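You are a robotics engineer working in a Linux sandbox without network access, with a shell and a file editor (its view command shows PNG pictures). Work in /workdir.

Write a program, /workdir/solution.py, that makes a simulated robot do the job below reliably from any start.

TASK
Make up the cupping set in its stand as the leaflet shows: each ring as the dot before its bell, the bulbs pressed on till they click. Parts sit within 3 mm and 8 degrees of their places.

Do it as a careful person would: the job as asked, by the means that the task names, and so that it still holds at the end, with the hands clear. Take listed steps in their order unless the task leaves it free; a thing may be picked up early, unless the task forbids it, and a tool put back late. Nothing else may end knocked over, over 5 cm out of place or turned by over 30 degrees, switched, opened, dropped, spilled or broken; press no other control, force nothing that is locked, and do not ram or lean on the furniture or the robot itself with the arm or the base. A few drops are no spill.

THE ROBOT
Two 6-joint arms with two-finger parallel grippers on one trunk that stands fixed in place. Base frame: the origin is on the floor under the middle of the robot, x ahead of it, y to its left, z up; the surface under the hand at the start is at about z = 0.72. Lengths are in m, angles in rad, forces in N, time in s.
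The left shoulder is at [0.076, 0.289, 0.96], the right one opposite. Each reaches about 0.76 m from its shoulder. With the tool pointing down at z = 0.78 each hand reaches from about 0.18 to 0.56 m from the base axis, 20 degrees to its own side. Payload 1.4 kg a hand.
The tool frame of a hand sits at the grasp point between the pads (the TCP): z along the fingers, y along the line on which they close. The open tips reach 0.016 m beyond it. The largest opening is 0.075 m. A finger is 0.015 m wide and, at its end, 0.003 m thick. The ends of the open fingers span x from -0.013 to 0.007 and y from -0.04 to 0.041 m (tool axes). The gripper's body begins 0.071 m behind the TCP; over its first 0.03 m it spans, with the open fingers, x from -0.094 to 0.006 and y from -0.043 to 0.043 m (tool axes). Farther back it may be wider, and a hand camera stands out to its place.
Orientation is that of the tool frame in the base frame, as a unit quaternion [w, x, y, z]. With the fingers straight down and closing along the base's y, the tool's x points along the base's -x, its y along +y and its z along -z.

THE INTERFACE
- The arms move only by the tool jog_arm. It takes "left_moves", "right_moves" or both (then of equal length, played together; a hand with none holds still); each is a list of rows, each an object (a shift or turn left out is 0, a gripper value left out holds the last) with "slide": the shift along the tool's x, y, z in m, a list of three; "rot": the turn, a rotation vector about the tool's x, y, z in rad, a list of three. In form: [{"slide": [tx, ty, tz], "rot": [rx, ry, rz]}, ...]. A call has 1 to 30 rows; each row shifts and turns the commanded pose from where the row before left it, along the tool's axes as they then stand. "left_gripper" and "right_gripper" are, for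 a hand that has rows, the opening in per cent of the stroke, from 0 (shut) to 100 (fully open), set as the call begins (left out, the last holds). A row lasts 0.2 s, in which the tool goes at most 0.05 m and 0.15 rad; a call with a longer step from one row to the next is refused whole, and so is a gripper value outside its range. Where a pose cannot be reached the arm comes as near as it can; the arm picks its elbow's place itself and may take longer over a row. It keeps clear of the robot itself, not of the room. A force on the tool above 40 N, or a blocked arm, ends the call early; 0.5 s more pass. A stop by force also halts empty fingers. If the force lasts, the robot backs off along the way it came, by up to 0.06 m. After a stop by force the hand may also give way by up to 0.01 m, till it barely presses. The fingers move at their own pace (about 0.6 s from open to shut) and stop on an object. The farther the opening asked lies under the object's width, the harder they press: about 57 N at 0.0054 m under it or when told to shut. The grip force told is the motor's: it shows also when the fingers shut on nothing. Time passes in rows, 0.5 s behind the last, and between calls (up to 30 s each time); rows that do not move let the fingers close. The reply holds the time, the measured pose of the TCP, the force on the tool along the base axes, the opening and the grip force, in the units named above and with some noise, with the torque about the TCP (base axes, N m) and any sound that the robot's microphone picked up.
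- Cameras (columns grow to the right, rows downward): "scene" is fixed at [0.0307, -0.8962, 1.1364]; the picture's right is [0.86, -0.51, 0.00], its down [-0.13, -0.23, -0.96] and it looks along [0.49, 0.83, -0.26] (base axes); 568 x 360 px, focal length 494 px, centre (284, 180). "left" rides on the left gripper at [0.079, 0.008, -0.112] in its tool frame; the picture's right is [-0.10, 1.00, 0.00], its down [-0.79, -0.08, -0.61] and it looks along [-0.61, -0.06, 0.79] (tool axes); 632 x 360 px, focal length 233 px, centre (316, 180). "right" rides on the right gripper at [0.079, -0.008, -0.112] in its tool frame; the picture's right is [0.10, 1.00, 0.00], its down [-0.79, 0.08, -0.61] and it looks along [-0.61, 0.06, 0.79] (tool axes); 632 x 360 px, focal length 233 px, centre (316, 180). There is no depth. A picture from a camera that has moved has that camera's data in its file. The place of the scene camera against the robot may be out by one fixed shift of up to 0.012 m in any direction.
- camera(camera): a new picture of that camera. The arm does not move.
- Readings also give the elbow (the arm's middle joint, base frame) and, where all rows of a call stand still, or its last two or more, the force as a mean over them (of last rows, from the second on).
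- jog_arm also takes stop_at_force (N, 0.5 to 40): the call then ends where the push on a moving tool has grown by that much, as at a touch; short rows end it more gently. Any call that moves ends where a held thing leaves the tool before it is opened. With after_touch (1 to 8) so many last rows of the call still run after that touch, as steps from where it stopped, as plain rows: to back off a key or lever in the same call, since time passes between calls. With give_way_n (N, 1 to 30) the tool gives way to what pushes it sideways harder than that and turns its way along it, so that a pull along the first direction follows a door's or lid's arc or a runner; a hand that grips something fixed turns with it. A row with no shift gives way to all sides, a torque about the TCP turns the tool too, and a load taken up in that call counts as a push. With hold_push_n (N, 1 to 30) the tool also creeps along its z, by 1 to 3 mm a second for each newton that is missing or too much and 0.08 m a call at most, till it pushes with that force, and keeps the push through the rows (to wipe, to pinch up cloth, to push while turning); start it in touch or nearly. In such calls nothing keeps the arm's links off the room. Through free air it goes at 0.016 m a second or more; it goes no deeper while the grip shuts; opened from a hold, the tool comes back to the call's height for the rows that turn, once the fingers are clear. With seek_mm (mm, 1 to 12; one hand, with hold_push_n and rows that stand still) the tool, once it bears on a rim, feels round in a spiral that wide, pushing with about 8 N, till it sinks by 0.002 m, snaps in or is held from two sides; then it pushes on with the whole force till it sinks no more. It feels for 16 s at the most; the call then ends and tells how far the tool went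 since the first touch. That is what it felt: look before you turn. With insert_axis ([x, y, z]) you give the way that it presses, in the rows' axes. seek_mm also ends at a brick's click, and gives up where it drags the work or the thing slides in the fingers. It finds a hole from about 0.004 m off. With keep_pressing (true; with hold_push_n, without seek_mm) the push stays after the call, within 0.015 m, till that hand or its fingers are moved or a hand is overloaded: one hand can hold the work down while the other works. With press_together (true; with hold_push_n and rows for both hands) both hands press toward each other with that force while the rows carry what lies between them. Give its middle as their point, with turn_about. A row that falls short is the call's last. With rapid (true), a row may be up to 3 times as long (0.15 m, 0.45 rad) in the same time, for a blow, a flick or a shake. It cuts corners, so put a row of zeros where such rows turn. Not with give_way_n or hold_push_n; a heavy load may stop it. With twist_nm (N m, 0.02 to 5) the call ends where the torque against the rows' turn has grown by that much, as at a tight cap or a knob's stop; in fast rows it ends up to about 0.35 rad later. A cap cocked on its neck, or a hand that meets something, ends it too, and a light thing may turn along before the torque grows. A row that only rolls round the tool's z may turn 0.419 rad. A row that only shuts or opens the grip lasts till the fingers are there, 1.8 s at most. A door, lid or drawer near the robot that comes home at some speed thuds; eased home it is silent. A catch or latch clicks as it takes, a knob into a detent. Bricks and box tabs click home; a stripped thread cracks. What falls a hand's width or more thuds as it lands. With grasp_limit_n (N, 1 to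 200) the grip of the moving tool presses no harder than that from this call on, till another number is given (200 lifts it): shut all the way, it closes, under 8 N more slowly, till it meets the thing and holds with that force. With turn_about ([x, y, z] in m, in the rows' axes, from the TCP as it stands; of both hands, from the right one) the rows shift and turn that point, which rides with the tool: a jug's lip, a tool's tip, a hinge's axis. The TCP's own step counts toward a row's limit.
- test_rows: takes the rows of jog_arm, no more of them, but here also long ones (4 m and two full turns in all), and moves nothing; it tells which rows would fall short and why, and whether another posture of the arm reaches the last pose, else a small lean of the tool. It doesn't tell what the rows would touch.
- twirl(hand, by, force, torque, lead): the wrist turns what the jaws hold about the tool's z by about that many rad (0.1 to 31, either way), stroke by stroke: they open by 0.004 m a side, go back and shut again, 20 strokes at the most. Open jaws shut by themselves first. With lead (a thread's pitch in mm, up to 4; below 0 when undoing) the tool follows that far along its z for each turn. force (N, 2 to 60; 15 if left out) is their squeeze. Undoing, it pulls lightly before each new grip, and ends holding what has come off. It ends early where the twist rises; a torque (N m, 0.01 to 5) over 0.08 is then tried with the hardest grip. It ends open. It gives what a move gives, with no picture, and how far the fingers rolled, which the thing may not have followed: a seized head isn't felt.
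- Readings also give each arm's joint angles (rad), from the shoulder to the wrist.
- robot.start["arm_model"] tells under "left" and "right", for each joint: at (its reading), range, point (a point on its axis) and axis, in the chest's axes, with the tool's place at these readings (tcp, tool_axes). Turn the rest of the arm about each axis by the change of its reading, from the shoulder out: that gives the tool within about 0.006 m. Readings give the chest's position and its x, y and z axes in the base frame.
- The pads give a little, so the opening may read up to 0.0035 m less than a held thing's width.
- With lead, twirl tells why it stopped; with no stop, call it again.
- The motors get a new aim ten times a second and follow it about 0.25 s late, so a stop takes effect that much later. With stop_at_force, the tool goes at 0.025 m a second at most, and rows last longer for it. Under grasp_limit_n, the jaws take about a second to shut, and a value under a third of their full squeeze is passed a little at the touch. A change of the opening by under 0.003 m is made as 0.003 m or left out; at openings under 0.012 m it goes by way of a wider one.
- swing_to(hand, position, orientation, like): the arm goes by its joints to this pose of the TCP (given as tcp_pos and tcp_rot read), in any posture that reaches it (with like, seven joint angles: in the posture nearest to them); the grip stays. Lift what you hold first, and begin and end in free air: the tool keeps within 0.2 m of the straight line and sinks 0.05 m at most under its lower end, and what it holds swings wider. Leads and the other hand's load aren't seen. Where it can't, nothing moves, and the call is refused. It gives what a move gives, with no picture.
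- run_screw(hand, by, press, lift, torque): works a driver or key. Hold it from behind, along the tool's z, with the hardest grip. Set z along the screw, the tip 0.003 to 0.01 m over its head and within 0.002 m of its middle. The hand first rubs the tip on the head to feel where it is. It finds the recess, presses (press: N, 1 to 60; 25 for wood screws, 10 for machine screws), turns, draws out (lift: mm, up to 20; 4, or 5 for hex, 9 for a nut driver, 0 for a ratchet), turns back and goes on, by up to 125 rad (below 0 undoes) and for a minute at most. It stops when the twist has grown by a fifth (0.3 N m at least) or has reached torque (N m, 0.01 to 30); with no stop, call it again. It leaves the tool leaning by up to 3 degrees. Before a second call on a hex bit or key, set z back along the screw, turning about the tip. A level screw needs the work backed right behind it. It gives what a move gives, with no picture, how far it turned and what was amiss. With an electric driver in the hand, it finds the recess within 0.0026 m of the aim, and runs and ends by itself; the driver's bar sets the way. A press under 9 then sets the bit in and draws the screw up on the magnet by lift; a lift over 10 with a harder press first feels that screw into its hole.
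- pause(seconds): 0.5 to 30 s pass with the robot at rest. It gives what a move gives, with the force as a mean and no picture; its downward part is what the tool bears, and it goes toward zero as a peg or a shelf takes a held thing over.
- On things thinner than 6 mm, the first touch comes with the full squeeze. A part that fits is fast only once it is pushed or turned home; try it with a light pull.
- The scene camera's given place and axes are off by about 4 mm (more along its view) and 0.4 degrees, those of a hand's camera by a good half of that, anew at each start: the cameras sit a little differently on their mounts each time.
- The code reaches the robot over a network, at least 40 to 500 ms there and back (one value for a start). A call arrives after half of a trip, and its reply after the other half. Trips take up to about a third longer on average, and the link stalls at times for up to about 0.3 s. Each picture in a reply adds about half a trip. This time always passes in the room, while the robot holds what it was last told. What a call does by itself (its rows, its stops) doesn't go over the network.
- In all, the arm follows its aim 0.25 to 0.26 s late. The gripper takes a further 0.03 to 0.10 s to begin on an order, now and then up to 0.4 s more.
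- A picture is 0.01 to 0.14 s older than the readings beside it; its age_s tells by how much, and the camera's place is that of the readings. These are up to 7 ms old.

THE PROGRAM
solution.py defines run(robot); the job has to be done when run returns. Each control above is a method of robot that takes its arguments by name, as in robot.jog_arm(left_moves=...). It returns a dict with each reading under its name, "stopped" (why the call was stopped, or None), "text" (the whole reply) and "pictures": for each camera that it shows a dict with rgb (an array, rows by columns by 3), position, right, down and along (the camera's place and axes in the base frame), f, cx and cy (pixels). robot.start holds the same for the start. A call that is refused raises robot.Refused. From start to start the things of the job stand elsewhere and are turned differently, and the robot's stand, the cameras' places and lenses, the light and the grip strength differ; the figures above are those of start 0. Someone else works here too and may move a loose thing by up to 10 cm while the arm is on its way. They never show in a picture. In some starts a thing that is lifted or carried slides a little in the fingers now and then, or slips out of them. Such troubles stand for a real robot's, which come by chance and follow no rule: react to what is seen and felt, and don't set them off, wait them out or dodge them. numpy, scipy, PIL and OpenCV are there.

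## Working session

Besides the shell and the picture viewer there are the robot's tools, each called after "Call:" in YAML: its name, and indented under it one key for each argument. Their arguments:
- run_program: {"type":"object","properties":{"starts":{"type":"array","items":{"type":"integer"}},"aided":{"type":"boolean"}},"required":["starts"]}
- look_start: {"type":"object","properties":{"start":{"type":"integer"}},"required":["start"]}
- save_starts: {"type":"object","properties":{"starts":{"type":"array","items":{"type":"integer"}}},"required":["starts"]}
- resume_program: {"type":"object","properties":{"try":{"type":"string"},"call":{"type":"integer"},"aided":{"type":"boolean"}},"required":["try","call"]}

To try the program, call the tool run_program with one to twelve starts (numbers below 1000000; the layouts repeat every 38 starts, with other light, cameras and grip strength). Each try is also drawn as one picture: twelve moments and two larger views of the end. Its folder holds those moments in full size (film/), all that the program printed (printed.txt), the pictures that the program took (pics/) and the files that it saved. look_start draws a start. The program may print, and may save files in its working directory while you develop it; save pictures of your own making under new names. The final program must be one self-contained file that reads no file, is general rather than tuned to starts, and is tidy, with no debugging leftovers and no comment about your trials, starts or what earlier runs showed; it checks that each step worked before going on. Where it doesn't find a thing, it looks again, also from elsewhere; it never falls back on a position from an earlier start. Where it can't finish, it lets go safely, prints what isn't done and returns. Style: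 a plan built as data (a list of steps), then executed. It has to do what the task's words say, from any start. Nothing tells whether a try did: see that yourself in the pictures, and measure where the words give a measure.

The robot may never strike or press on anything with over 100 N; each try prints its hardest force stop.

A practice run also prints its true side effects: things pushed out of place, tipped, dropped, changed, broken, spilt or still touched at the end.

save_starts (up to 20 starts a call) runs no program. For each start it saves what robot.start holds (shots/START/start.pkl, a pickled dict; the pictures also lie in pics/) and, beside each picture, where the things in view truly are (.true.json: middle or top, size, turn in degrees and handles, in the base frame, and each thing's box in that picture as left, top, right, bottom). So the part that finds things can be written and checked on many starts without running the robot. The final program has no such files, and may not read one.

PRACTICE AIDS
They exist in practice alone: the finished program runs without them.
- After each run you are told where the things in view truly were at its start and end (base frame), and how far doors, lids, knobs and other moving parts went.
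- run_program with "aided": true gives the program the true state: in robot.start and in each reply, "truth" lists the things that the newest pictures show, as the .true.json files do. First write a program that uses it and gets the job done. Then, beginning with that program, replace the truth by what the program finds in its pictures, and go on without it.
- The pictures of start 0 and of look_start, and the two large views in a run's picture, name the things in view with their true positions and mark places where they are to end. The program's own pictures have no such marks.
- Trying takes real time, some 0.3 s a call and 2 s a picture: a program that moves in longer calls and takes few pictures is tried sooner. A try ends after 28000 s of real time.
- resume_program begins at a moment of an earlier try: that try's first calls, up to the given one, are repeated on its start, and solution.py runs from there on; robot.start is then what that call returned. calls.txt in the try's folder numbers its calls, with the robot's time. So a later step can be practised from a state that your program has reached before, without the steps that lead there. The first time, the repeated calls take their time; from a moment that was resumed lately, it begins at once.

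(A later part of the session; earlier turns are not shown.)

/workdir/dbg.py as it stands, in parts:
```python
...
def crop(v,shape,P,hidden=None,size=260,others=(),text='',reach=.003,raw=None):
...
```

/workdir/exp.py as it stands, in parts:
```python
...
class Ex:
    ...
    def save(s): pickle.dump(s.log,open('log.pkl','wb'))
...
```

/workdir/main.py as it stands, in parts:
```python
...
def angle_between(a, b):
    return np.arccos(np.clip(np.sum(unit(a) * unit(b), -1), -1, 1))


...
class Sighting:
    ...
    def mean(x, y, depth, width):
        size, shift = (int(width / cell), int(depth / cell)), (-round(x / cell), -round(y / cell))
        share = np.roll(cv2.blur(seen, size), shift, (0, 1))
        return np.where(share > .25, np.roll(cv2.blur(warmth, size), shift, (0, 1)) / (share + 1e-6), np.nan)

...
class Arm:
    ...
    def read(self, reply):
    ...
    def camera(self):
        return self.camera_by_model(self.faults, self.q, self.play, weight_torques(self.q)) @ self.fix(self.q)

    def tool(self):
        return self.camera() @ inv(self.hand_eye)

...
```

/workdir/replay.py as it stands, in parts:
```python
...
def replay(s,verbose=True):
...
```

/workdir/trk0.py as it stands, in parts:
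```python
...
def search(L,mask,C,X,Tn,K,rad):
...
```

View /workdir/tmp/b.png

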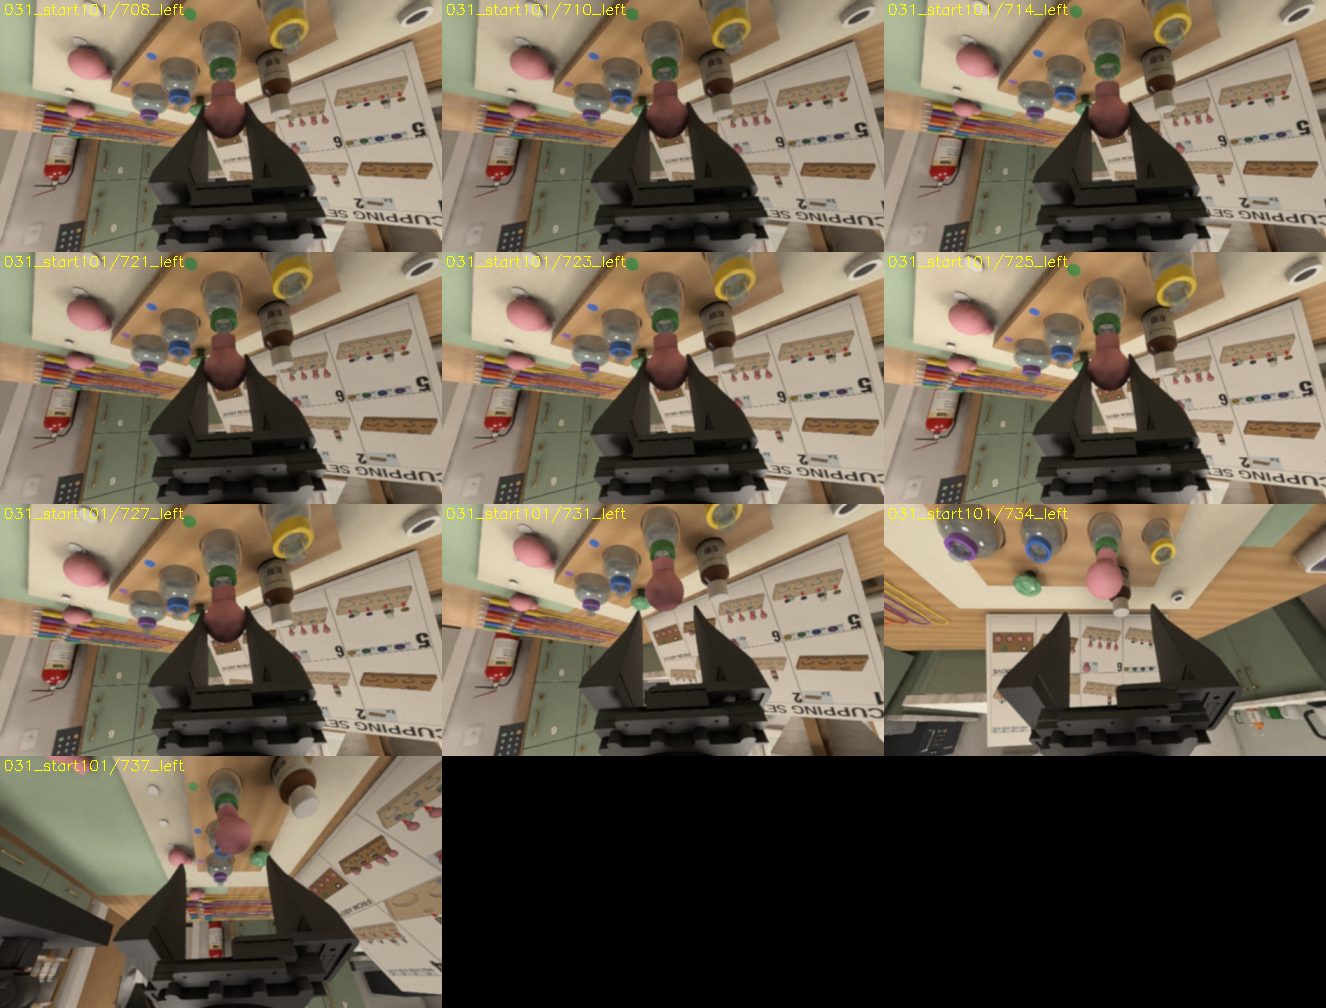

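View /workdir/tmp/a.png

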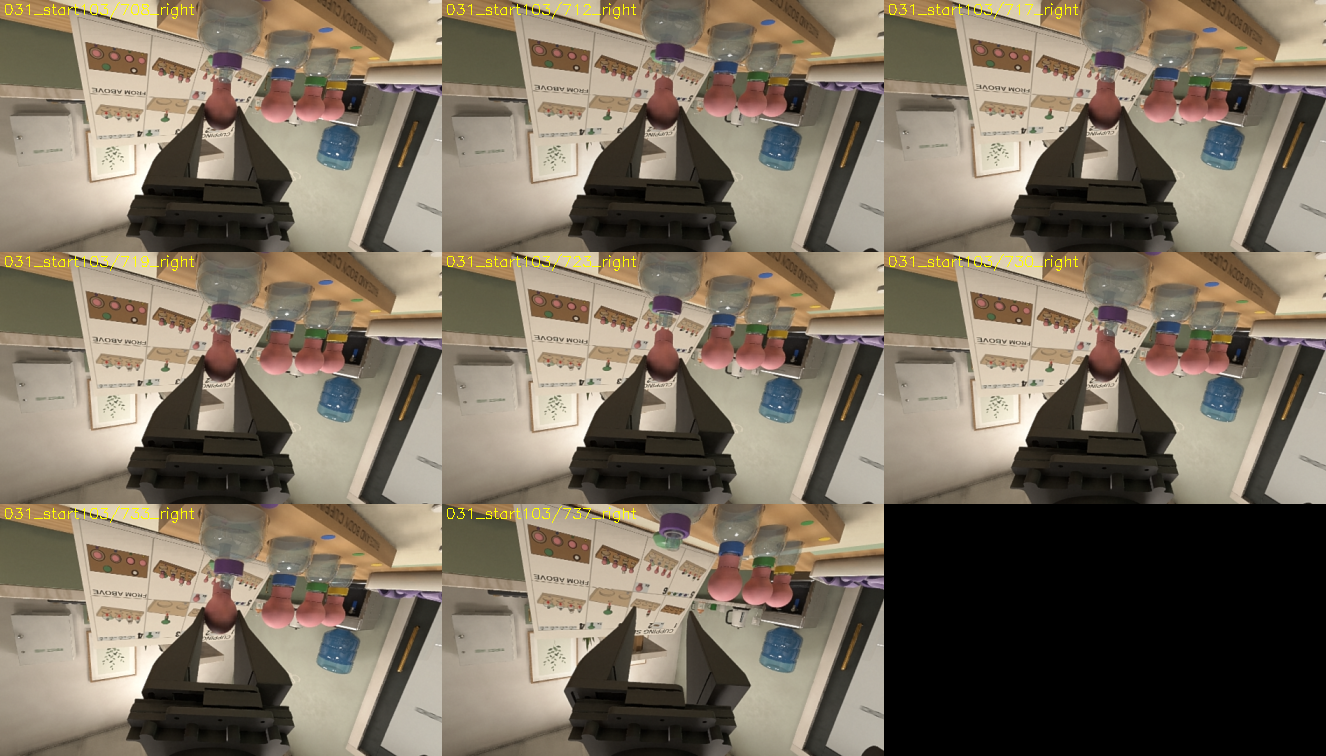

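```bash
cd /workdir && cat > z2.py <<'E'
"""z2.py RUN from to : zoomed crops at the fingers"""
import sys,glob
from PIL import Image, ImageDraw
run=sys.argv[1];a,b=map(int,sys.argv[2:4]); cols=int(sys.argv[4]) if len(sys.argv)>4 else 6
calls=[int(l.split()[0]) for l in open(f'runs/{run}/calls.txt') if 'camera' in l]
pics=sorted([p for p in glob.glob(f'runs/{run}/pics/*.png') if '/000_' not in p],key=lambda p:int(p.split('/')[-1].split('_')[0]))
sel=[(c,p) for c,p in zip(calls,pics) if a<=c<=b]
W=Image.new('RGB',(220*cols,320*((len(sel)+cols-1)//cols)))
for k,(c,p) in enumerate(sel):
    t=Image.open(p).convert('RGB').crop((262,45,372,205)).resize((220,320),Image.LANCZOS)
    ImageDraw.Draw(t).text((4,4),str(c),fill=(255,0,0)); W.paste(t,(220*(k%cols),320*(k//cols)))
W.save('tmp/a.png'); print(len(sel))
E
python z2.py 031_start103 615 684 7; cat rp.py; cat src/d_hand.py
```

```text
20
"""replays the pictures of an unaided run through the calibration: replay(run, last_call) -> worker, [(call, view, side, tool)]"""
import sys,glob,json,pickle,numpy as np,cv2,main as M
np.set_printoptions(precision=1,suppress=True,linewidth=170)
class Fake:
    class Refused(Exception): pass
    start=pickle.load(open('/workdir/shots/0/start.pkl','rb'))
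    def camera(s,camera): return {'pictures':{camera:s.pic},'text':''}
def pictures(run):
    calls=[int(l.split()[0]) for l in open(f'runs/{run}/calls.txt') if 'camera' in l]
    return list(zip(calls,sorted([p for p in glob.glob(f'runs/{run}/pics/*.png') if '/000_' not in p],key=lambda p:int(p.split('/')[-1].split('_')[0]))))
def replay(run,keep):
    R=Fake();W=M.Worker(R);out=[];fingers={'left':[],'right':[]}
    for c,f in pictures(run):
        if not keep(c): continue
        p=json.load(open(f[:-3]+'json'));p['rgb']=cv2.imread(f)[...,::-1].copy();R.pic=p
        side='left' if 'left' in f.split('/')[-1] else 'right';arm=W.arm=W.arms[side=='right']
        C=M.pose(M.Rotation.from_matrix(np.array([p[k] for k in('right','down','along')]).T).as_matrix(),p['position'])
        T=M.inv(arm.home)@C@M.inv(M.MOUNTS[side]);arm.refine(M.backward(T),T)
        def dark(w):
            v=M.View(p,arm.hand_eye,np.eye(4))
            for piece in M.hand_outline(w)[1:]: v.paint(v.hidden,piece,0)
            return p['rgb'].max(2)[v.hidden>0].mean()
        arm.width=min(np.r_[np.arange(0,.075,.003),.075],key=dark)
        try: v=W.look()
        except M.Setback as e: print(c,e);continue
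        if v is None: continue
        if arm.width>.07 and len(fingers[side])<3:
            fingers[side].append((v,.075))
            if len(fingers[side])==3: arm.hand_eye=M.fit_fingers(fingers[side],M.MOUNTS[side])
        v.white=arm.white;v.call=c;v.side=side;v.tool=arm.tool();v.q=arm.q;v.width=arm.width
        out.append(v)
    return W,out
# ---------------------------------------------------------------- the hand

FULL_OPENING = .075
FINGER_FRONT = .0058
# A finger from its tip to its root, in the tool frame: z, thickness, x of its back edge.
FINGER = np.array([(15.5, 2.6, -4.8), (8, 4, -11.8), (0, 5.4, -18.6), (-10, 7.1, -24.7), (-20, 11, -31.2),
                   (-30, 15.2, -37.8), (-42, 22, -60), (-52, 29, -88), (-64, 36, -92)]) / 1000


def hand_outline(width):
    """Convex pieces of the hand, as its own camera sees them."""
    pieces = [np.array(list(itertools.product((-.094, .007), (-.05, .05), (-.06, -.10))))]
    for s, ends in itertools.product((-1, 1), (FINGER[:4], FINGER[3:6], FINGER[5:])):
        corners = [(x, y, z) for z, thick, back in ends
                   for x, y in ((FINGER_FRONT, 0), (FINGER_FRONT, thick), (back, 0), (back, .0025))]
        pieces.append((np.array(corners) + (0, width / 2, 0)) * (1, s, 1))
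    return pieces


def hand_balls(width):
    """Balls that cover the hand: their middles in the tool frame, and their radii."""
    finger = []
    for z in np.array([15.5, 11, 5, -3, -12, -21, -30, -41, -52, -62]) / 1000:
        thick, back = (np.interp(-z, -FINGER[:, 0], FINGER[:, k]) for k in (1, 2))
        inset = min(thick / 2, .007) if z < .015 else 0
        for x in np.linspace(FINGER_FRONT - inset, back + inset, 3 if z > -.035 else 5):
            across = {inset, thick - inset} if x > back / 2 else {inset}
            finger += [(x, width / 2 + y, z, inset) for y in across]
    body = [(x, y, -.078, .014) for x in np.linspace(-.084, -.004, 4) for y in (-.034, -.011, .011, .034)]
    body += [(-.044, 0, z, .034) for z in (-.115, -.145, -.175)] + [(-.08, 0, -.097, .014)]
    body += [(x, 0, -.122, .012) for x in (0, .02, .04, .06)] + [(.0873, y, -.1227, .017) for y in (-.012, 0, .012)]
    balls = np.vstack([finger, np.array(finger) * (1, -1, 1, 1), body])
    return balls[:, :3], balls[:, 3]


def wrist_balls():
    """Balls that cover the wrist and the motor that stands out from it, with the last two joints straight."""
    motor = [(x, y, z - .1664, .015) for x in (-.097, -.123) for y, z, _ in .019 * circle(8)]
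    balls = np.array(motor + [(-.105, 0, -.19, .028), (-.044, 0, -.205, .036), (-.044, 0, -.24, .042)])
    return balls[:, :3], balls[:, 3]


def finger_edges(width):
    """Points on the outline of the open fingers, with the directions along it and out of it."""
    z, thick, back = FINGER[:6].T
    outer, inner = np.c_[0 * z + FINGER_FRONT, thick, z], np.c_[back, 0 * z, z]
    tip = np.array([(FINGER_FRONT, 0, z[0])])
    found = []
    for line, out in ((outer, (0, 1, 0)), (np.vstack([tip, inner]), (0, -1, 0)), (np.vstack([tip, outer[:1]]), UP)):
        for s, (a, b), share in itertools.product((-1, 1), zip(line, line[1:]), (.125, .375, .625, .875)):
            found.append(np.array([a + share * (b - a) + (0, width / 2, 0), unit(b - a), out]) * (1, s, 1))
    return np.swapaxes(found, 0, 1)


def fit_fingers(sightings, mount):
    """The camera's pose in the frame of the fingers, from (view, width) of the empty, open hand."""
    x = np.zeros(6)
    for reach in (10, 7, 4, 3, 2):
        camera, edges = from_twist(x) @ mount, []
        for view, width in sightings:
            points, along, out = finger_edges(width)
            pixels, normals = view.across(points, along, out, camera)
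            light = view.rgb.max(2)
            values = view.profiles(light, pixels, normals, reach)
            dark = values[:, :-4]
            offsets, roughly = strongest((values[:, 4:] - dark) / (dark + 40) * (dark < 130), reach, .3)
            pixels = pixels + offsets[:, None] * normals
            values = view.profiles(light, pixels, normals, 2)
            offsets, found = strongest(values[:, 4:] - values[:, :-4], 2, 25)
            edges.append(np.hstack([points, normals, pixels + offsets[:, None] * normals])[roughly & found])
        points, normals, seen = np.split(np.vstack(edges), (3, 5), 1)
        x, _, _ = robust_fit(lambda v: np.sum((view.project(points, from_twist(v) @ mount) - seen) * normals, 1),
                             x, np.diag(np.repeat([.0023, .004], 3) ** -2), reach / 3, 2)
    return from_twist(x) @ mount


def settled_pose(shape, P, sight, tool, grip, width):
    """A part's pose once the fingers have shut on it. They centre it, and squash and turn a bulb a little."""
    P = shifted(P, -tool[:3, 1] * in_frame(tool, carry(P, grip[None])[0])[1])
    if shape is not BULB:
        return P
    squashed = tool @ np.diag([1, min(1, (width + .002) / (2 * shape.radius)), 1, 1]) @ inv(tool) @ P
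    lever = P[:3, 2] * shape.height / 2 - P[:3, :3] @ grip
    turns = .09 * np.hstack([np.cross(np.eye(3), lever), np.eye(3)])
    spread = np.diag(np.repeat([.0004, .005], 3) ** 2) + turns.T @ turns
    return fit_part(shape, squashed, [sight], inv(spread), (.003, .003, .002, .0015))[0] @ inv(squashed) @ P


def grain(view):
    """The strength and the direction of the edge at each pixel. Its angle is doubled, so either side may be darker."""
    if "grain" not in view.maps:
        logs = np.log(view.rgb + 15)
        x, y = (cv2.Sobel(logs, cv2.CV_32F, *order) / 8 for order in ((1, 0), (0, 1)))
        directions = np.stack([x * x - y * y, 2 * x * y], -1).sum(2)
        view.maps["grain"] = directions / ((x * x + y * y).sum(2)[..., None] + .04 ** 2)
    return view.maps["grain"]


def marks_on(shape, P, view, hidden):
    """Edges that the view shows on a part: rows of a point in the part's frame and the grain there."""
    corners = view.project(carry(P, shape.skin))
    pixels = np.argwhere((hidden == 0) & (norm(grain(view)) > .3))[:, ::-1] + .5
    pixels = pixels[np.all((pixels > corners.min(0) - 2) & (pixels < corners.max(0) + 2), 1)]
    rays = unit(np.c_[(pixels - view.centre) / view.f, np.ones(len(pixels))]) @ view.camera[:3, :3].T
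    eye = view.camera[:3, 3]
    points = eye + rays[:, None] * (norm(Part(shape, P).middle() - eye) + np.arange(-.05, .05, .001))[:, None]
    gaps = np.maximum(shape.distance(P, points), 0)
    points = points[np.arange(len(gaps)), np.argmin(gaps, 1)]
    marks = np.c_[in_frame(P, points), view.sample(grain(view), pixels)][gaps.min(1) < .0012]
    return marks[::len(marks) // 300 + 1]


def slipped_pose(P, marks, view, hidden, pivot, axis, ways):
    """The pose of a held part by its marks. It may have slid one of these ways, and turned about the pads' axis."""
    lengths = np.r_[0, np.arange(.002, .0151, .001)]
    slides = (unit(ways - np.outer(ways @ axis, axis))[:, None] * lengths[:, None]).reshape(-1, 3)
    marks = marks[view.open_at(view.project(carry(P, marks[:, :3])), hidden)]
    options = []
    for angle in np.arange(-30, 31, 2.5):
        turned = moved(P, pivot, np.r_[0, 0, 0, axis * angle * DEG])
        seen = view.sample(grain(view), view.project(carry(turned, marks[:, :3]) + slides[:, None]))
        likeness = np.sum(seen * marks[:, 3:], (1, 2)) / (np.sum(marks[:, 3:] ** 2) + 30)
        scores = likeness - 5 * norm(slides) - .003 * abs(angle) - .04 * (norm(slides) + abs(angle) > 0)
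        options.append((shifted(turned, slides[np.argmax(scores)]), scores.max()))
    return max(options, key=lambda option: option[1])[0]
```

View /workdir/tmp/a.png

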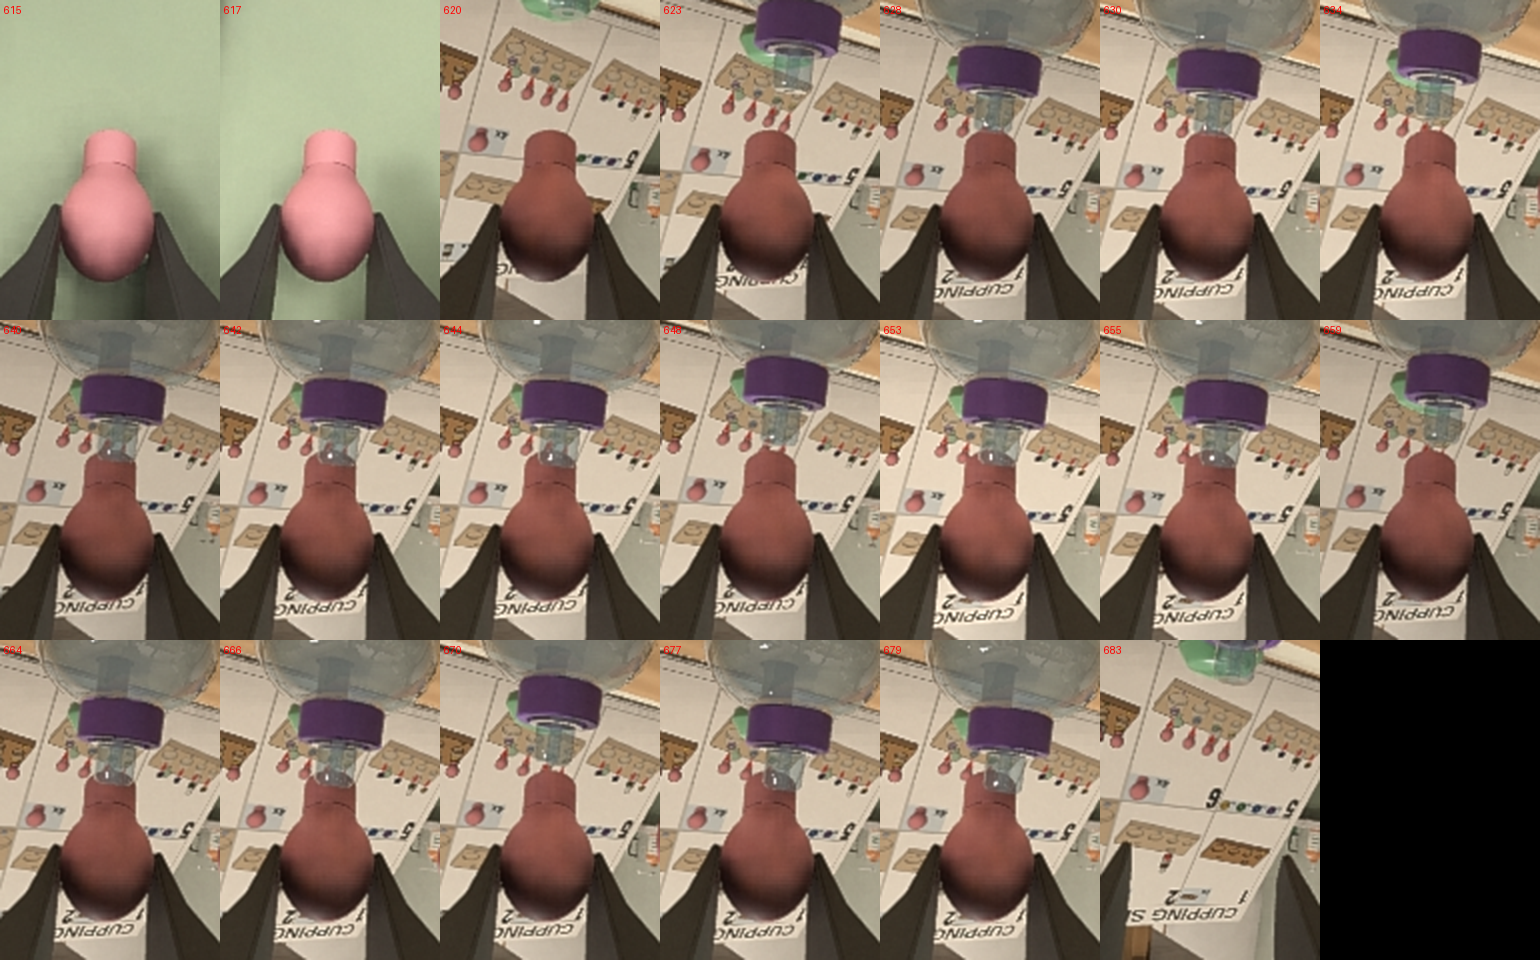

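```bash
cd /workdir && cat src/b_pic.py src/c_parts.py
```

```text
# ---------------------------------------------------------------- the stand and its board
# The world frame has its origin on the floor under the stand's place on the board, x towards its back row.
# The board is fixed. The stand may slide, so it has a pose of its own.

TABLE_Z, BOARD_Z, STAND_Z = .720, .728, .752
STAND = (-.068, .068, -.135, .135)
BOARD = (-.150, .160, -.250, .250)
PEGS = (-.123, -.101, -.225, .225)  # a row of low pegs on the board
SEAT_X, DOT_X, DOT_RADIUS, SEAT_DEPTH = -.022, -.059, .005, .007
SEAT_Y = (.108, .047, -.021, -.096)
BELL_RADII = (.015, .019, .023, .027)
BOTTLE_HOLE, MUSHROOM_HOLE = (.044, .070, .0168), (.044, -.060, .0068)


def inside(box, p, margin=0.0):
    return ((p[..., 0] > box[0] - margin) & (p[..., 0] < box[1] + margin)
            & (p[..., 1] > box[2] - margin) & (p[..., 1] < box[3] + margin))


def ground(p, stand):
    return np.where(inside(STAND, in_frame(stand, p)), STAND_Z, np.where(inside(BOARD, p), BOARD_Z, TABLE_Z))


def box_distance(box, top, p):
    gaps = np.stack([np.maximum(box[0] - p[..., 0], p[..., 0] - box[1]),
                     np.maximum(box[2] - p[..., 1], p[..., 1] - box[3]), p[..., 2] - top], -1)
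    return norm(np.maximum(gaps, 0)) + np.minimum(gaps.max(-1), 0)


def circle(count):
    t = (np.arange(count) + .5) * 2 * np.pi / count
    return np.c_[np.cos(t), np.sin(t), 0 * t]


def landmark_edges():
    """Points on the edges of the stand and the board, with their outward direction and kind."""
    points, outward, kinds = [], [], []

    def add(p, out, kind):
        points.append(p)
        outward.append(np.broadcast_to(out, p.shape))
        kinds.extend([kind] * len(p))

    for (x0, x1, y0, y1), z, kind, step in ((STAND, STAND_Z, "stand", .006), (BOARD, BOARD_Z, "board", .008)):
        corners = np.array([(x0, y0, z), (x1, y0, z), (x1, y1, z), (x0, y1, z)])
        for a, b in zip(corners, np.roll(corners, -1, 0)):
            share = np.linspace(0, 1, int(norm(b - a) / step))[1:-1, None]
            add(a + share * (b - a), np.cross(unit(b - a), UP), kind)
    for y, radius in zip(SEAT_Y, BELL_RADII):
        add((SEAT_X, y, STAND_Z) + (radius + .0003) * circle(30), circle(30), "hole")
        add((DOT_X, y, STAND_Z) + DOT_RADIUS * circle(12), circle(12), "dot")
    for x, y, radius in (BOTTLE_HOLE, MUSHROOM_HOLE):
        add((x, y, STAND_Z) + radius * circle(24), circle(24), "hole")
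    return np.vstack(points), np.vstack(outward), np.array(kinds)


EDGE_POINTS, EDGE_OUTWARD, EDGE_KINDS = landmark_edges()


# ---------------------------------------------------------------- pictures

class View:
    """A picture of a hand's camera, with the poses of the camera and the stand and the pixels that the hand hides."""

    def __init__(self, picture, camera, stand):
        self.rgb = cv2.GaussianBlur(picture["rgb"].astype(np.float32), (0, 0), .6)
        self.f, self.centre = picture["f"], np.array([picture["cx"], picture["cy"]])
        self.size = np.array(self.rgb.shape[1::-1])
        self.camera, self.stand = camera, stand
        self.hidden = np.zeros(self.rgb.shape[:2], np.uint8)
        self.maps = {}
        self.blur = .0004  # how far an outline as a whole may be off in it

    def project(self, points, camera=None):
        camera = self.camera if camera is None else camera
        c = (points - camera[:3, 3]) @ camera[:3, :3]
        return c[..., :2] / np.maximum(c[..., 2:], 1e-3) * self.f + self.centre

    def sample(self, image, pixels):
        flat = np.clip(pixels.reshape(-1, 2) - .5, -10, 5000).astype(np.float32)
        padded = np.resize(flat, (len(flat) // 1000 + 1, 1000, 2))
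        values = cv2.remap(image, padded, None, cv2.INTER_LINEAR, borderMode=cv2.BORDER_REPLICATE)
        return values.reshape(-1, *image.shape[2:])[:len(flat)].reshape(pixels.shape[:-1] + image.shape[2:])

    def open_at(self, pixels, hidden=None):
        within = np.all((pixels > 3) & (pixels < self.size - 3), -1)
        index = np.clip(pixels, 0, self.size - 1).astype(int)
        return within & ((self.hidden if hidden is None else hidden)[index[..., 1], index[..., 0]] == 0)

    def paint(self, mask, points, margin):
        """Marks the convex outline of the points, grown by `margin` pixels."""
        ahead = (points - self.camera[:3, 3]) @ self.camera[:3, 2] > .01
        if ahead.sum() > 2:
            hull = cv2.convexHull(np.clip(self.project(points[ahead]), -3000, 3000).astype(np.int32))
            cv2.fillConvexPoly(mask, hull, 1)
            cv2.polylines(mask, [hull], True, 1, 2 * margin + 1)

    def behind_stand(self, points):
        points = in_frame(self.stand, points)
        ray = in_frame(self.stand, self.camera[:3, 3]) - points
        share = (STAND_Z - points[..., 2:]) / ray[..., 2:]
        blocked = inside(STAND, points + share * ray, .001) | inside(STAND, points + share / 2 * ray)
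        return blocked & (share[..., 0] > 0)

    def across(self, points, along, out, camera):
        """Where edge points show, and the directions in the picture that cross the edge outwards."""
        pixels = self.project(points, camera)
        normals = unit(self.project(points + 1e-4 * along, camera) - pixels)[:, ::-1] * (1, -1)
        outward = np.sum((self.project(points + 1e-4 * out, camera) - pixels) * normals, 1)
        return pixels, normals * np.where(outward < 0, -1, 1)[:, None]

    def profiles(self, image, pixels, normals, reach):
        """Values across edges, from inside to outside, in steps of half a pixel."""
        steps = np.arange(-reach - 1, reach + 1.01, .5)
        across = pixels[:, None] + steps[:, None] * normals[:, None]
        along = (normals[:, ::-1] * (1, -1))[:, None]
        return sum(self.sample(image, across + k * along) for k in (-1, 0, 1)) / 3


def strongest(response, reach, least):
    """Where each row of edge responses peaks, in pixels from its middle, and whether it does."""
    steps = np.linspace(-reach, reach, response.shape[1])
    best = np.clip(np.argmax(response * np.exp(-.3 * (steps / reach) ** 2), 1), 1, len(steps) - 2)
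    a, b, c = (response[np.arange(len(best)), best + k] for k in (-1, 0, 1))
    return steps[best] + .25 * (a - c) / np.minimum(a - 2 * b + c, -1e-6), (b >= a) & (b >= c) & (b > least)


def robust_fit(misses, start, information, scale, rounds=3):
    """Gauss-Newton fit of small changes to edge misses in pixels, with a prior at zero.

    Returns the changes, the misses left and the information that the edges alone give."""
    x = np.array(start, float)
    for _ in range(rounds):
        r = misses(x)
        J = np.array([misses(x + 1e-5 * e) - r for e in np.eye(len(x))]).T / 1e-5
        weights = 1 / (1 + (r / scale) ** 2) ** 2 / max(scale, .7) ** 2
        H = J.T @ (J * weights[:, None])
        x = x - np.linalg.solve(H + information, J.T @ (weights * r) + information @ x)
    return x, misses(x), H


@dataclass
class Sighting:
    camera: np.ndarray
    stand: np.ndarray
    information: np.ndarray  # on the camera's pose, from the edges alone
    fitting: int  # edge points
    in_sight: int

    def good(self):
        return self.fitting > max(25, .5 * self.in_sight)


def track_stand(view, camera, spread, reaches, hidden=None, stand=None, slide=1e-6):
    """Fits the poses of the camera and the stand to the edges of the stand and the board.

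    `spread` is the covariance of `camera`, and the stand may be some `slide` metres off its pose."""
    view = copy.copy(view)
    view.camera, view.stand = camera, view.stand if stand is None else stand
    prior = np.diag(np.r_[np.zeros(6), np.array([slide, slide, 8 * slide]) ** -2])
    prior[:6, :6] = inv(spread)
    on_board = EDGE_KINDS[:, None] == "board"

    def stand_for(x):
        return view.stand @ pose(turn(2, x[8]), (x[6], x[7], 0))

    def points_for(x):
        return np.where(on_board, EDGE_POINTS, carry(stand_for(x), EDGE_POINTS))

    x, H, fitting, chosen = np.zeros(9), np.zeros((9, 9)), 0, []
    outward = np.where(on_board, EDGE_OUTWARD, EDGE_OUTWARD @ view.stand[:3, :3].T)
    facing = np.sum(unit(camera[:3, 3] - points_for(x)) * outward, 1)
    usable = ~((EDGE_KINDS == "hole") & (facing > -.15)) & ~(view.behind_stand(EDGE_POINTS) & on_board[:, 0])
    for reach in reaches:
        now = camera @ from_twist(x[:6])
        chosen = np.flatnonzero(usable & view.open_at(view.project(points_for(x), now), hidden))
        if len(chosen) < 12:
            return Sighting(camera, view.stand, np.zeros((6, 6)), 0, len(chosen))
        pixels, normals = view.across(points_for(x)[chosen], np.cross(UP, outward[chosen]), outward[chosen], now)
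        values = view.profiles(view.rgb, pixels, normals, reach)
        step = (values[:, 4:] - values[:, :-4]) / (values.mean(1, keepdims=True) + 15)
        light, kind = step.mean(2), EDGE_KINDS[chosen, None]
        response = np.select([kind == "dot", kind == "hole", (kind == "board") | (facing[chosen, None] > .1)],
                             [1.5 * norm(step - light[..., None]), light, -light], step[..., 2])
        offsets, found = strongest(response, reach, .06)
        which, normals, seen = chosen[found], normals[found], (pixels + offsets[:, None] * normals)[found]
        x, left, H = robust_fit(
            lambda v: np.sum((view.project(points_for(v)[which], camera @ from_twist(v[:6])) - seen) * normals, 1),
            x, prior, reach / 3)
        fitting = int(np.sum(abs(left) < .8))
    return Sighting(camera @ from_twist(x[:6]), stand_for(x), H[:6, :6], fitting, len(chosen))


def wood_scores(view, camera, points, cell):
    """For a level grid of points, how much each looks like the stand's middle: wood with a pale rim all round."""
    pixels = view.project(points, camera)
    seen = view.open_at(pixels).astype(np.float32)
    rgb = view.sample(view.rgb, pixels) + 10
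    warmth = np.log(rgb[..., 0] / rgb[..., 2]) * seen

    def mean(x, y, depth, width):
        size, shift = (int(width / cell), int(depth / cell)), (-round(x / cell), -round(y / cell))
        share = np.roll(cv2.blur(seen, size), shift, (0, 1))
        return np.where(share > .25, np.roll(cv2.blur(warmth, size), shift, (0, 1)) / (share + 1e-6), np.nan)

    wood = np.stack([mean(x, y, .06, .09) for x in (-.034, .034) for y in (-.088, 0, .088)])
    rim = np.stack([mean(-.1, 0, .03, .26), mean(.1, 0, .03, .26), mean(0, -.16, .13, .03), mean(0, .16, .13, .03)])
    contrast = np.nan_to_num(wood[:, None] - rim[None], nan=0)
    return np.minimum(contrast, .7).mean((0, 1)) + .3 * contrast.min((0, 1))


def stand_candidates(view, centre, radius, yaws, nods):
    """Likely poses of the camera against the stand, the best first. The stand is looked for around `centre`."""
    cell, found = .006, []
    grid = np.stack(np.meshgrid(np.arange(-.3, .3, cell), np.arange(-.5, .5, cell), [0], indexing="ij"), -1)[:, :, 0]
    for yaw, nod in itertools.product(yaws, nods):
        camera = view.camera @ pose(turn(0, nod))
        points = grid @ turn(2, yaw).T + (*centre, STAND_Z - .006)
        scores = wood_scores(view, camera, points, cell) - (norm(grid) > radius)
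        best = np.unravel_index(np.argmax(scores), scores.shape)
        found.append((scores[best], inv(pose(turn(2, yaw), points[best] * (1, 1, 0))) @ camera))
    return [camera for _, camera in sorted(found, key=lambda f: -f[0])[:8]]


# ---------------------------------------------------------------- the parts
# Every part is a body of revolution. Its frame sits in the middle of its foot, with z along its axis.

@dataclass
class Grip:
    """Where the fingers may take a part, in mm, and by how many degrees they close off square to its axis."""
    height: float
    radius: float
    cost: float = 0
    skew: float = 0
    firm: bool = True  # enough to fit it to its place, and not only to shift it on the ground


@dataclass(eq=False)
class Shape:
    name: str
    look: str
    pieces: list  # convex pieces, each a list of (height, radius) in mm
    grips: list
    squeeze: float  # N
    give: float = .004  # by how much the opening may read less than its width
    bore: float = 0.0  # radius of a hole right through it
    blank: tuple = ()  # ranges of height that don't have its look

    def __post_init__(self):
        self.pieces = [np.array(p, float) / 1000 for p in self.pieces]
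        self.skins = [(p[:, None, 1:] * circle(40) + p[:, None, :1] * UP).reshape(-1, 3) for p in self.pieces]
        self.skin = np.vstack(self.skins)
        self.profile = np.vstack(self.pieces)
        self.height, self.radius = self.profile.max(0)
        solid = np.zeros((600, 400), np.uint8)  # half millimetres, from 0.1 m under the foot
        for p in self.pieces:
            corners = np.vstack([(p[0, 0], 0), p, (p[-1, 0], 0)])[:, ::-1] * 2000 + (0, 200)
            cv2.fillPoly(solid, [corners.round().astype(np.int32)], 1)
        outer, inner = (cv2.distanceTransform(m, cv2.DIST_L2, 5) for m in (1 - solid, solid))
        self.distances = (outer - np.maximum(inner - 1, 0)) / 2000

    def distance(self, P, points):
        local = in_frame(P, points)
        rows = np.clip(local[..., 2] * 2000 + 200.5, 0, 599).astype(int)
        return self.distances[rows, np.minimum(np.hypot(local[..., 0], local[..., 1]) * 2000 + .5, 399).astype(int)]

    def balls(self):
        z = np.arange(.002, self.height, .006)
        return z[:, None] * UP, np.interp(z, *self.profile[np.argsort(self.profile[:, 0], kind="stable")].T)


def bell(name, radius):
    r = radius * 1000
    dome = [(22 + 20 * np.sin(a), 7.7 + (r - 7.7) * np.cos(a)) for a in np.arange(0, 91, 15) * DEG]
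    return Shape(name + " bell", "glass", [[(0, r)] + dome, [(40, 7.7), (51, 7.7)], [(51, 6), (62, 6)]],
                 [Grip(15, r), Grip(52, 7.7, 1, firm=False)], 35, blank=((.0015, .006),))


def ring(colour):
    return Shape(colour + " ring", colour, [[(0, 12.3), (10, 12.3)]], [Grip(5, 12.3), Grip(6.7, 12.3, .9)], 5, bore=.0083)


BOTTLE = Shape("oil bottle", "brown", [[(0, 14), (2.5, 16), (57, 16), (63, 13), (68, 9)], [(68, 10.7), (86, 10.7)]],
               [Grip(77, 10.7), Grip(48, 16)], 35, blank=((.012, .050), (.067, .1)))
MUSHROOM = Shape("mushroom", "jade", [[(0, 6.5), (34, 6.5)], [(33, 10), (36, 17), (39, 18.8), (44, 16.6), (48, 11), (50, 4)]],
                 [Grip(39, 18.8)] + [Grip(39, 17.7, 2, skew, firm=False) for skew in (-20, 20)], 50)
BULB = Shape("bulb", "pink", [[(0, 10.5), (15, 10.5)],
                              [(29 - 18 * np.cos(a), 18 * np.sin(a)) for a in np.arange(30, 181, 15) * DEG]],
             [Grip(29, 18)] + [Grip(23.5, 23.5, 2, skew, firm=False) for skew in (-90, 90)], 20, give=.012)
BELLS = [bell(name, r) for name, r in zip(("tiny", "small", "medium", "large"), BELL_RADII)]
RINGS = [ring(colour) for colour in ("yellow", "green", "blue", "purple")]


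@dataclass(eq=False)
class Place:
    """Where a part's foot is to go: on the ground, or `depth` into or onto something on the stand, in its frame."""
    pose: np.ndarray
    depth: float = 0.0
    hole: bool = False


@dataclass(eq=False)
class Part:
    shape: Shape
    pose: np.ndarray = None  # None while it is lost
    place: Place = None  # None while it is loose
    clicked: bool = False

    def middle(self):
        return self.pose[:3, 3] + self.pose[:3, 2] * self.shape.height / 2

    def overlaps(self, other):
        """Whether its middle lies in the other part, unless it is a ring round that part's neck."""
        threaded = self.shape.bore and other.shape in BELLS and in_frame(other.pose, self.middle())[2] > .04
        return not threaded and other.shape.distance(other.pose, self.middle()) < .005
```

```bash
cd /workdir && cat > z3.py <<'E'
import sys,pickle,numpy as np,main as M,rp,time
run=sys.argv[1];a,b=int(sys.argv[2]),int(sys.argv[3])
t=time.time()
W,V=rp.replay(run,lambda c:c<=31 or (c<a and c%3==0) or a<=c<=b)
print(time.time()-t,len(V))
V=[v for v in V if v.call>=a]
for v in V: v.maps={}
pickle.dump(V,open(f'tmp/v_{run}.pkl','wb'))
for v in V:
    print(v.call,'cam',v.camera[:3,3]*1000,'tool',v.tool[:3,3]*1000,'lean',round(np.degrees(M.angle_between(v.tool[:3,2],-M.UP))),'stand',v.stand[:2,3]*1000,round(v.width,3))
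E
python z3.py 031_start103 600 684 2>&1 | grep -v "stand now" | tail -50
```

```text
33.93483257293701 98
602 cam [-260.6 -170.1  902.5] tool [-201.  -119.8  789.8] lean 1 stand [-1.2  0.1] 0.057
604 cam [-258.2 -171.8  903.8] tool [-198.7 -122.7  790.4] lean 1 stand [-1.2  0.1] 0.057
607 cam [-218.3 -123.6  925.5] tool [-217.8 -132.4  788.7] lean 39 stand [-1.2  0.1] 0.03
610 cam [-219.3 -120.   890.7] tool [-219.3 -129.8  753.9] lean 40 stand [-1.2  0.1] 0.024
615 cam [-219.2 -117.4  887.8] tool [-219.6 -127.3  751.1] lean 40 stand [-1.2  0.1] 0.015
617 cam [-219.5 -118.2  919.8] tool [-220.  -128.2  783.1] lean 40 stand [-1.2  0.1] 0.018
620 cam [-147.2 -176.4  848.4] tool [ -34.3 -102.7  873.1] lean 65 stand [-1.2  0.1] 0.018
623 cam [-147.8 -179.3  826. ] tool [ -35.3 -105.5  852.2] lean 66 stand [-1.2  0.1] 0.018
628 cam [-150.  -176.2  814.5] tool [ -37.5 -102.2  840.1] lean 65 stand [-1.2  0.1] 0.018
630 cam [-149.9 -175.9  813.6] tool [ -37.4 -102.   839.3] lean 65 stand [-1.2  0.1] 0.018
634 cam [-152.2 -176.8  820.6] tool [ -39.3 -102.8  844.4] lean 65 stand [-1.2  0.1] 0.018
640 cam [-148.8 -176.2  809.1] tool [ -36.7 -102.5  837.4] lean 67 stand [-1.2  0.1] 0.018
642 cam [-149.4 -175.7  807.8] tool [ -36.9 -102.4  835.5] lean 66 stand [-1.2  0.1] 0.018
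644 cam [-149.5 -175.6  807.4] tool [ -37.  -102.3  835.3] lean 66 stand [-1.2  0.1] 0.018
648 cam [-150.7 -177.3  815.4] tool [ -38.2 -103.6  842.2] lean 66 stand [-1.2  0.1] 0.018
653 cam [-148.1 -177.2  811.8] tool [ -35.6 -103.   836.7] lean 65 stand [-1.2  0.1] 0.018
655 cam [-148.4 -177.5  811.7] tool [ -35.8 -103.3  836.5] lean 65 stand [-1.2  0.1] 0.018
659 cam [-149.6 -178.1  819.3] tool [ -36.8 -103.9  843.1] lean 65 stand [-1.2  0.1] 0.018
664 cam [-149.3 -174.7  809.6] tool [ -36.7 -101.2  836.4] lean 66 stand [-1.2  0.1] 0.018
666 cam [-149.5 -174.8  809.5] tool [ -36.8 -101.5  836.1] lean 66 stand [-1.2  0.1] 0.018
670 cam [-152.  -175.3  817.6] tool [ -39.1 -101.6  842.5] lean 65 stand [-1.2  0.1] 0.018
677 cam [-147.5 -177.5  808. ] tool [ -35.2 -103.5  834.8] lean 66 stand [-1.2  0.1] 0.018
679 cam [-148.  -176.8  807.2] tool [ -35.9 -102.7  833.8] lean 66 stand [-1.2  0.1] 0.018
683 cam [-148.2 -177.6  841.8] tool [ -35.5 -103.5  866.3] lean 65 stand [-1.2  0.1] 0.036
```

```bash
cd /workdir && cat > z4.py <<'E'
import re,glob,numpy as np
rows=[]
for f in sorted(glob.glob('runs/028_*/out.txt')+glob.glob('runs/03[0-9]_*/out.txt')):
    L=open(f).read().splitlines(); cur=None
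    for l in L:
        m=re.search(r'===== (.*) (left|right) grip (\S+) (\d+)/(\S+) (\d+)/(\S+) to \[(.*?)\] cost (\S+)',l)
        if m:
            to=np.array(m.group(8).split(),float)
            cur=None
            if m.group(1)=='bulb' and abs(to[0]+22)<.1:
                cur=[f.split('/')[1],l.split()[0],int(m.group(4)),int(m.group(6)),float(m.group(9)),[]]; rows.append(cur)
        m=re.search(r'bears \[(.*?)\]',l)
        if m and cur: cur[-1].append(-float(m.group(1).split()[2]))
        if 'SETBACK' in l: cur=None
rows=[r for r in rows if r[-1]]
for r in sorted(rows,key=lambda r:r[3]):
    if r[3]>=40 or len(r[-1])>1: print(*r)
for lo,hi in((0,25),(25,40),(40,50),(50,60),(60,90)):
    n=[len(r[-1]) for r in rows if lo<=r[3]<hi]; e=[r[-1][-1] for r in rows if lo<=r[3]<hi]; print(lo,hi,len(n),np.mean(n).round(2),np.mean(e).round(1),np.std(e).round(1))
E
python z4.py; cat dev.py
```

```text
028_start50 440 15 15 0.4 [10.3, 0.6]
028_start44 542 41 35 2.1 [9.9, 10.0, 10.7, 10.0, 10.1, 9.9, 10.6, 10.7, 10.6, 10.3, 10.1, 10.8]
028_start63 588 39 35 1.4 [9.5, 2.8]
030_start67 519 40 35 1.7 [12.8, 3.2]
028_start44 827 34 40 1.2 [1.6]
028_start46 486 33 40 1.3 [1.1]
028_start64 534 34 40 1.5 [1.9]
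028_start50 488 32 45 1.2 [0.8]
028_start52 561 29 45 1.4 [1.3]
028_start53 537 29 45 1.2 [1.7]
028_start57 555 27 45 1.7 [2.7]
028_start59 395 28 45 1.2 [1.2]
028_start59 531 30 45 1.1 [1.3]
028_start63 506 26 45 1.1 [8.2, 1.0]
028_start64 567 29 45 1.5 [1.7]
028_start65 460 29 45 1.1 [0.9]
030_start62 541 27 45 1.2 [8.4, 0.9]
030_start73 617 29 45 1.1 [1.6]
030_start80 715 29 45 1.3 [11.3, 11.7, 11.8, 11.9, 2.3]
028_start50 524 36 50 2.2 [2.0]
028_start52 489 25 50 1.3 [0.4]
028_start52 526 20 50 1.3 [1.1]
028_start57 622 23 50 1.2 [0.8]
028_start63 553 24 50 1.3 [0.8]
028_start64 497 7 50 1.1 [2.1]
028_start65 607 26 50 1.2 [0.6]
030_start80 610 25 50 1.3 [1.2]
030_start83 701 24 50 1.2 [1.0]
030_start89 582 25 50 1.2 [8.9, 0.9]
030_start92 660 26 50 1.2 [9.1, 9.3, 9.0, 9.1, 0.0]
030_start99 528 28 50 1.3 [0.9]
028_start49 722 32 55 1.8 [0.9]
030_start67 483 21 55 1.5 [0.9]
030_start92 788 20 55 1.3 [1.0]
028_start46 520 12 60 1.4 [0.6]
028_start49 684 7 60 1.7 [-0.3]
028_start59 435 16 60 1.5 [0.5]
028_start59 468 29 60 2.2 [0.7]
028_start65 498 21 60 1.8 [1.2]
028_start65 531 16 60 2.1 [-0.8]
030_start62 626 20 60 2.4 [9.7, 0.5]
030_start80 644 32 60 2.4 [0.4]
030_start89 632 17 60 1.5 [1.3]
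030_start92 861 53 60 3.3 [2.3]
030_start99 563 16 60 1.4 [0.5]
028_start48 550 12 65 2.2 [8.0, -0.2]
030_start73 508 5 70 2.4 [3.6]
030_start83 737 9 70 2.3 [11.3, 2.2]
030_start73 541 14 75 3.2 [9.6, 1.9]
028_start53 573 6 80 2.9 [2.6]
0 25 23 1.04 0.4 0.5
25 40 12 2.08 2.7 2.6
40 50 15 1.4 1.5 0.5
50 60 15 1.33 1.0 0.5
60 90 16 1.25 1.1 1.1
import pickle,time,numpy as np,cv2,traceback
np.set_printoptions(precision=1,suppress=True,linewidth=170)
class Logged:
    """records every call"""
    def __init__(s,r): s._r=r;s.start=r.start;s.Refused=r.Refused;s.n=0;s.t=0;s.truth=[];s.calls=[];s.views=[];s.f=open('out.txt','w');s.S=None;s.notes=[];s.stand=None;s.known={}
    def __getattr__(s,n):
        f=getattr(s._r,n)
        def g(**k):
            r=f(**k);s.n+=1;s.t=r.get('time',s.t)
            if n=='camera':
                s.truth=r.get('truth') or []
                for t in s.truth:
                    if t['name']=='cupping stand' and 'centre' in t:
                        if s.S is None: s.S=np.array(t['centre'])*[1,1,0]
                        now=(tuple(t['centre']),t.get('yaw'))
                        if s.stand and now!=s.stand: s.say('  STAND truly',(t['centre']-s.S)[:2]*1000,t.get('yaw'))
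                        s.stand=now
            else:
                extra=[l for l in r['text'].split('\n') if not l.startswith(('time','left_','right_','chest','left joints','right joints','truth','stops so far')) and l.strip()]
                if extra or r['stopped']: s.say('  call',r['stopped'] or ' | '.join(extra)[:200])
            s.calls.append((n,{a:b for a,b in k.items()},{a:b for a,b in r.items() if a not in('pictures','text')}));return r
        return g
    def say(s,*a): print('%d %.0fs'%(s.n,s.t),*a,file=s.f,flush=True)
    def save(s): pickle.dump((s.calls,s.views,s.notes,s.S),open('log.pkl','wb'))
def key_of(shape): return {'oil':'oil','mus':'jade','bul':'bulb'}.get(shape.name[:3]) or ('ring' if shape.bore else shape.name.split()[0]+' cupping')
def hook(M,R):
    init=M.Worker.__init__
    def init2(W,r): R.W=W;init(W,r)
    M.Worker.__init__=init2
    def against(part,P,truth=None):
        mid=P[:3,3]+P[:3,2]*part.shape.height/2
        T=[t for t in truth or R.truth if key_of(part.shape) in t['name'] and 'centre' in t]
        s='at %s t%.0f'%((mid-(0,0,.72))*1000,M.angle_between(P[:3,2],M.UP)/M.DEG)
        if T and R.S is not None:
            t=min(T,key=lambda t:M.norm(t['centre']-R.S-mid));s+=' err %s true t%d'%((mid+R.S-t['centre'])*1000,t['tilt'])
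        return s
    def note(kind,*a):
        W=R.W;arm=W.arm
        if kind=='look':
            v,seen,touching=a
            if R.views and M.norm(R.views[-1]['stand'][:2,3]-v.stand[:2,3])>.0001: R.say('  stand now',v.stand[:2,3]*1000,'%.1f'%(v.stand[1,0]*57.3))
            R.views.append(dict(n=R.n,h=arm.side,w=arm.width,q=arm.q.copy(),hand_eye=arm.hand_eye,C=v.camera,stand=v.stand,fitted=seen.good(),counts=(seen.fitting,seen.in_sight),touching=touching,white=arm.white,truth=R.truth,f=v.f,in_hand=W.in_hand if W.held else None,grip=W.hold.grip if W.held else None,held=W.held.shape.name if W.held else None,parts=[(p.shape.name,p.pose,p.place is not None) for p in W.world.parts]))
            if not seen.good(): R.say('  stand not fitted',seen.fitting,seen.in_sight)
        elif kind=='found': a[0].score=a[1]
        elif kind=='stock':
            truth=[t for v in R.views[-14:] for t in v['truth']]
            for p in a[0]:
                if p.pose is None: R.say('  LOST',p.shape.name)
                else: R.say('  stock',p.shape.name,against(p,p.pose,truth),'%.2f'%p.score)
        elif kind=='=====':
            t=a[0];l=lambda X:'%.0f/%.0f'%(np.arccos(-X[2,2])/M.DEG,t.arm.joints_for(X)[2]/M.DEG)
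            R.say(kind,t.part.shape.name,t.arm.side,'grip %.0f'%(t.hold.grip[2]*1000),l(t.take),l(t.leave),'to',t.place.pose[:2,3]*1000,'cost %.1f cpu %.0f'%(t.cost,time.process_time()))
        elif a and isinstance(a[0],M.Part):
            R.notes.append((R.n,kind,a[0].shape.name,a[1],a[2:]))
            x=''
            if kind=='held': x='hand %s %s'%((W.in_hand[:3,3]+W.in_hand[:3,2]*a[0].shape.height/2)*1000,W.in_hand[:3,2]*57.3)
            R.say(kind,a[0].shape.name,against(a[0],a[1]),'%d/%d'%a[2:4],'%.2f %.1f'%a[4],x)
        else: R.say(kind,*[('%s %s'%(x[:3,3]*1000,x[:3,2]*57.3) if isinstance(x,np.ndarray) and x.shape==(4,4) else round(x,4) if isinstance(x,float) else x) for x in a])
    M.note=note
def run_logged(M,robot,run=None):
    R=Logged(robot);hook(M,R)
    try: (run or M.run)(R)
    except Exception: R.say(traceback.format_exc());print('CRASH')
    finally: R.say('END cpu %.0f'%time.process_time());R.save()
```

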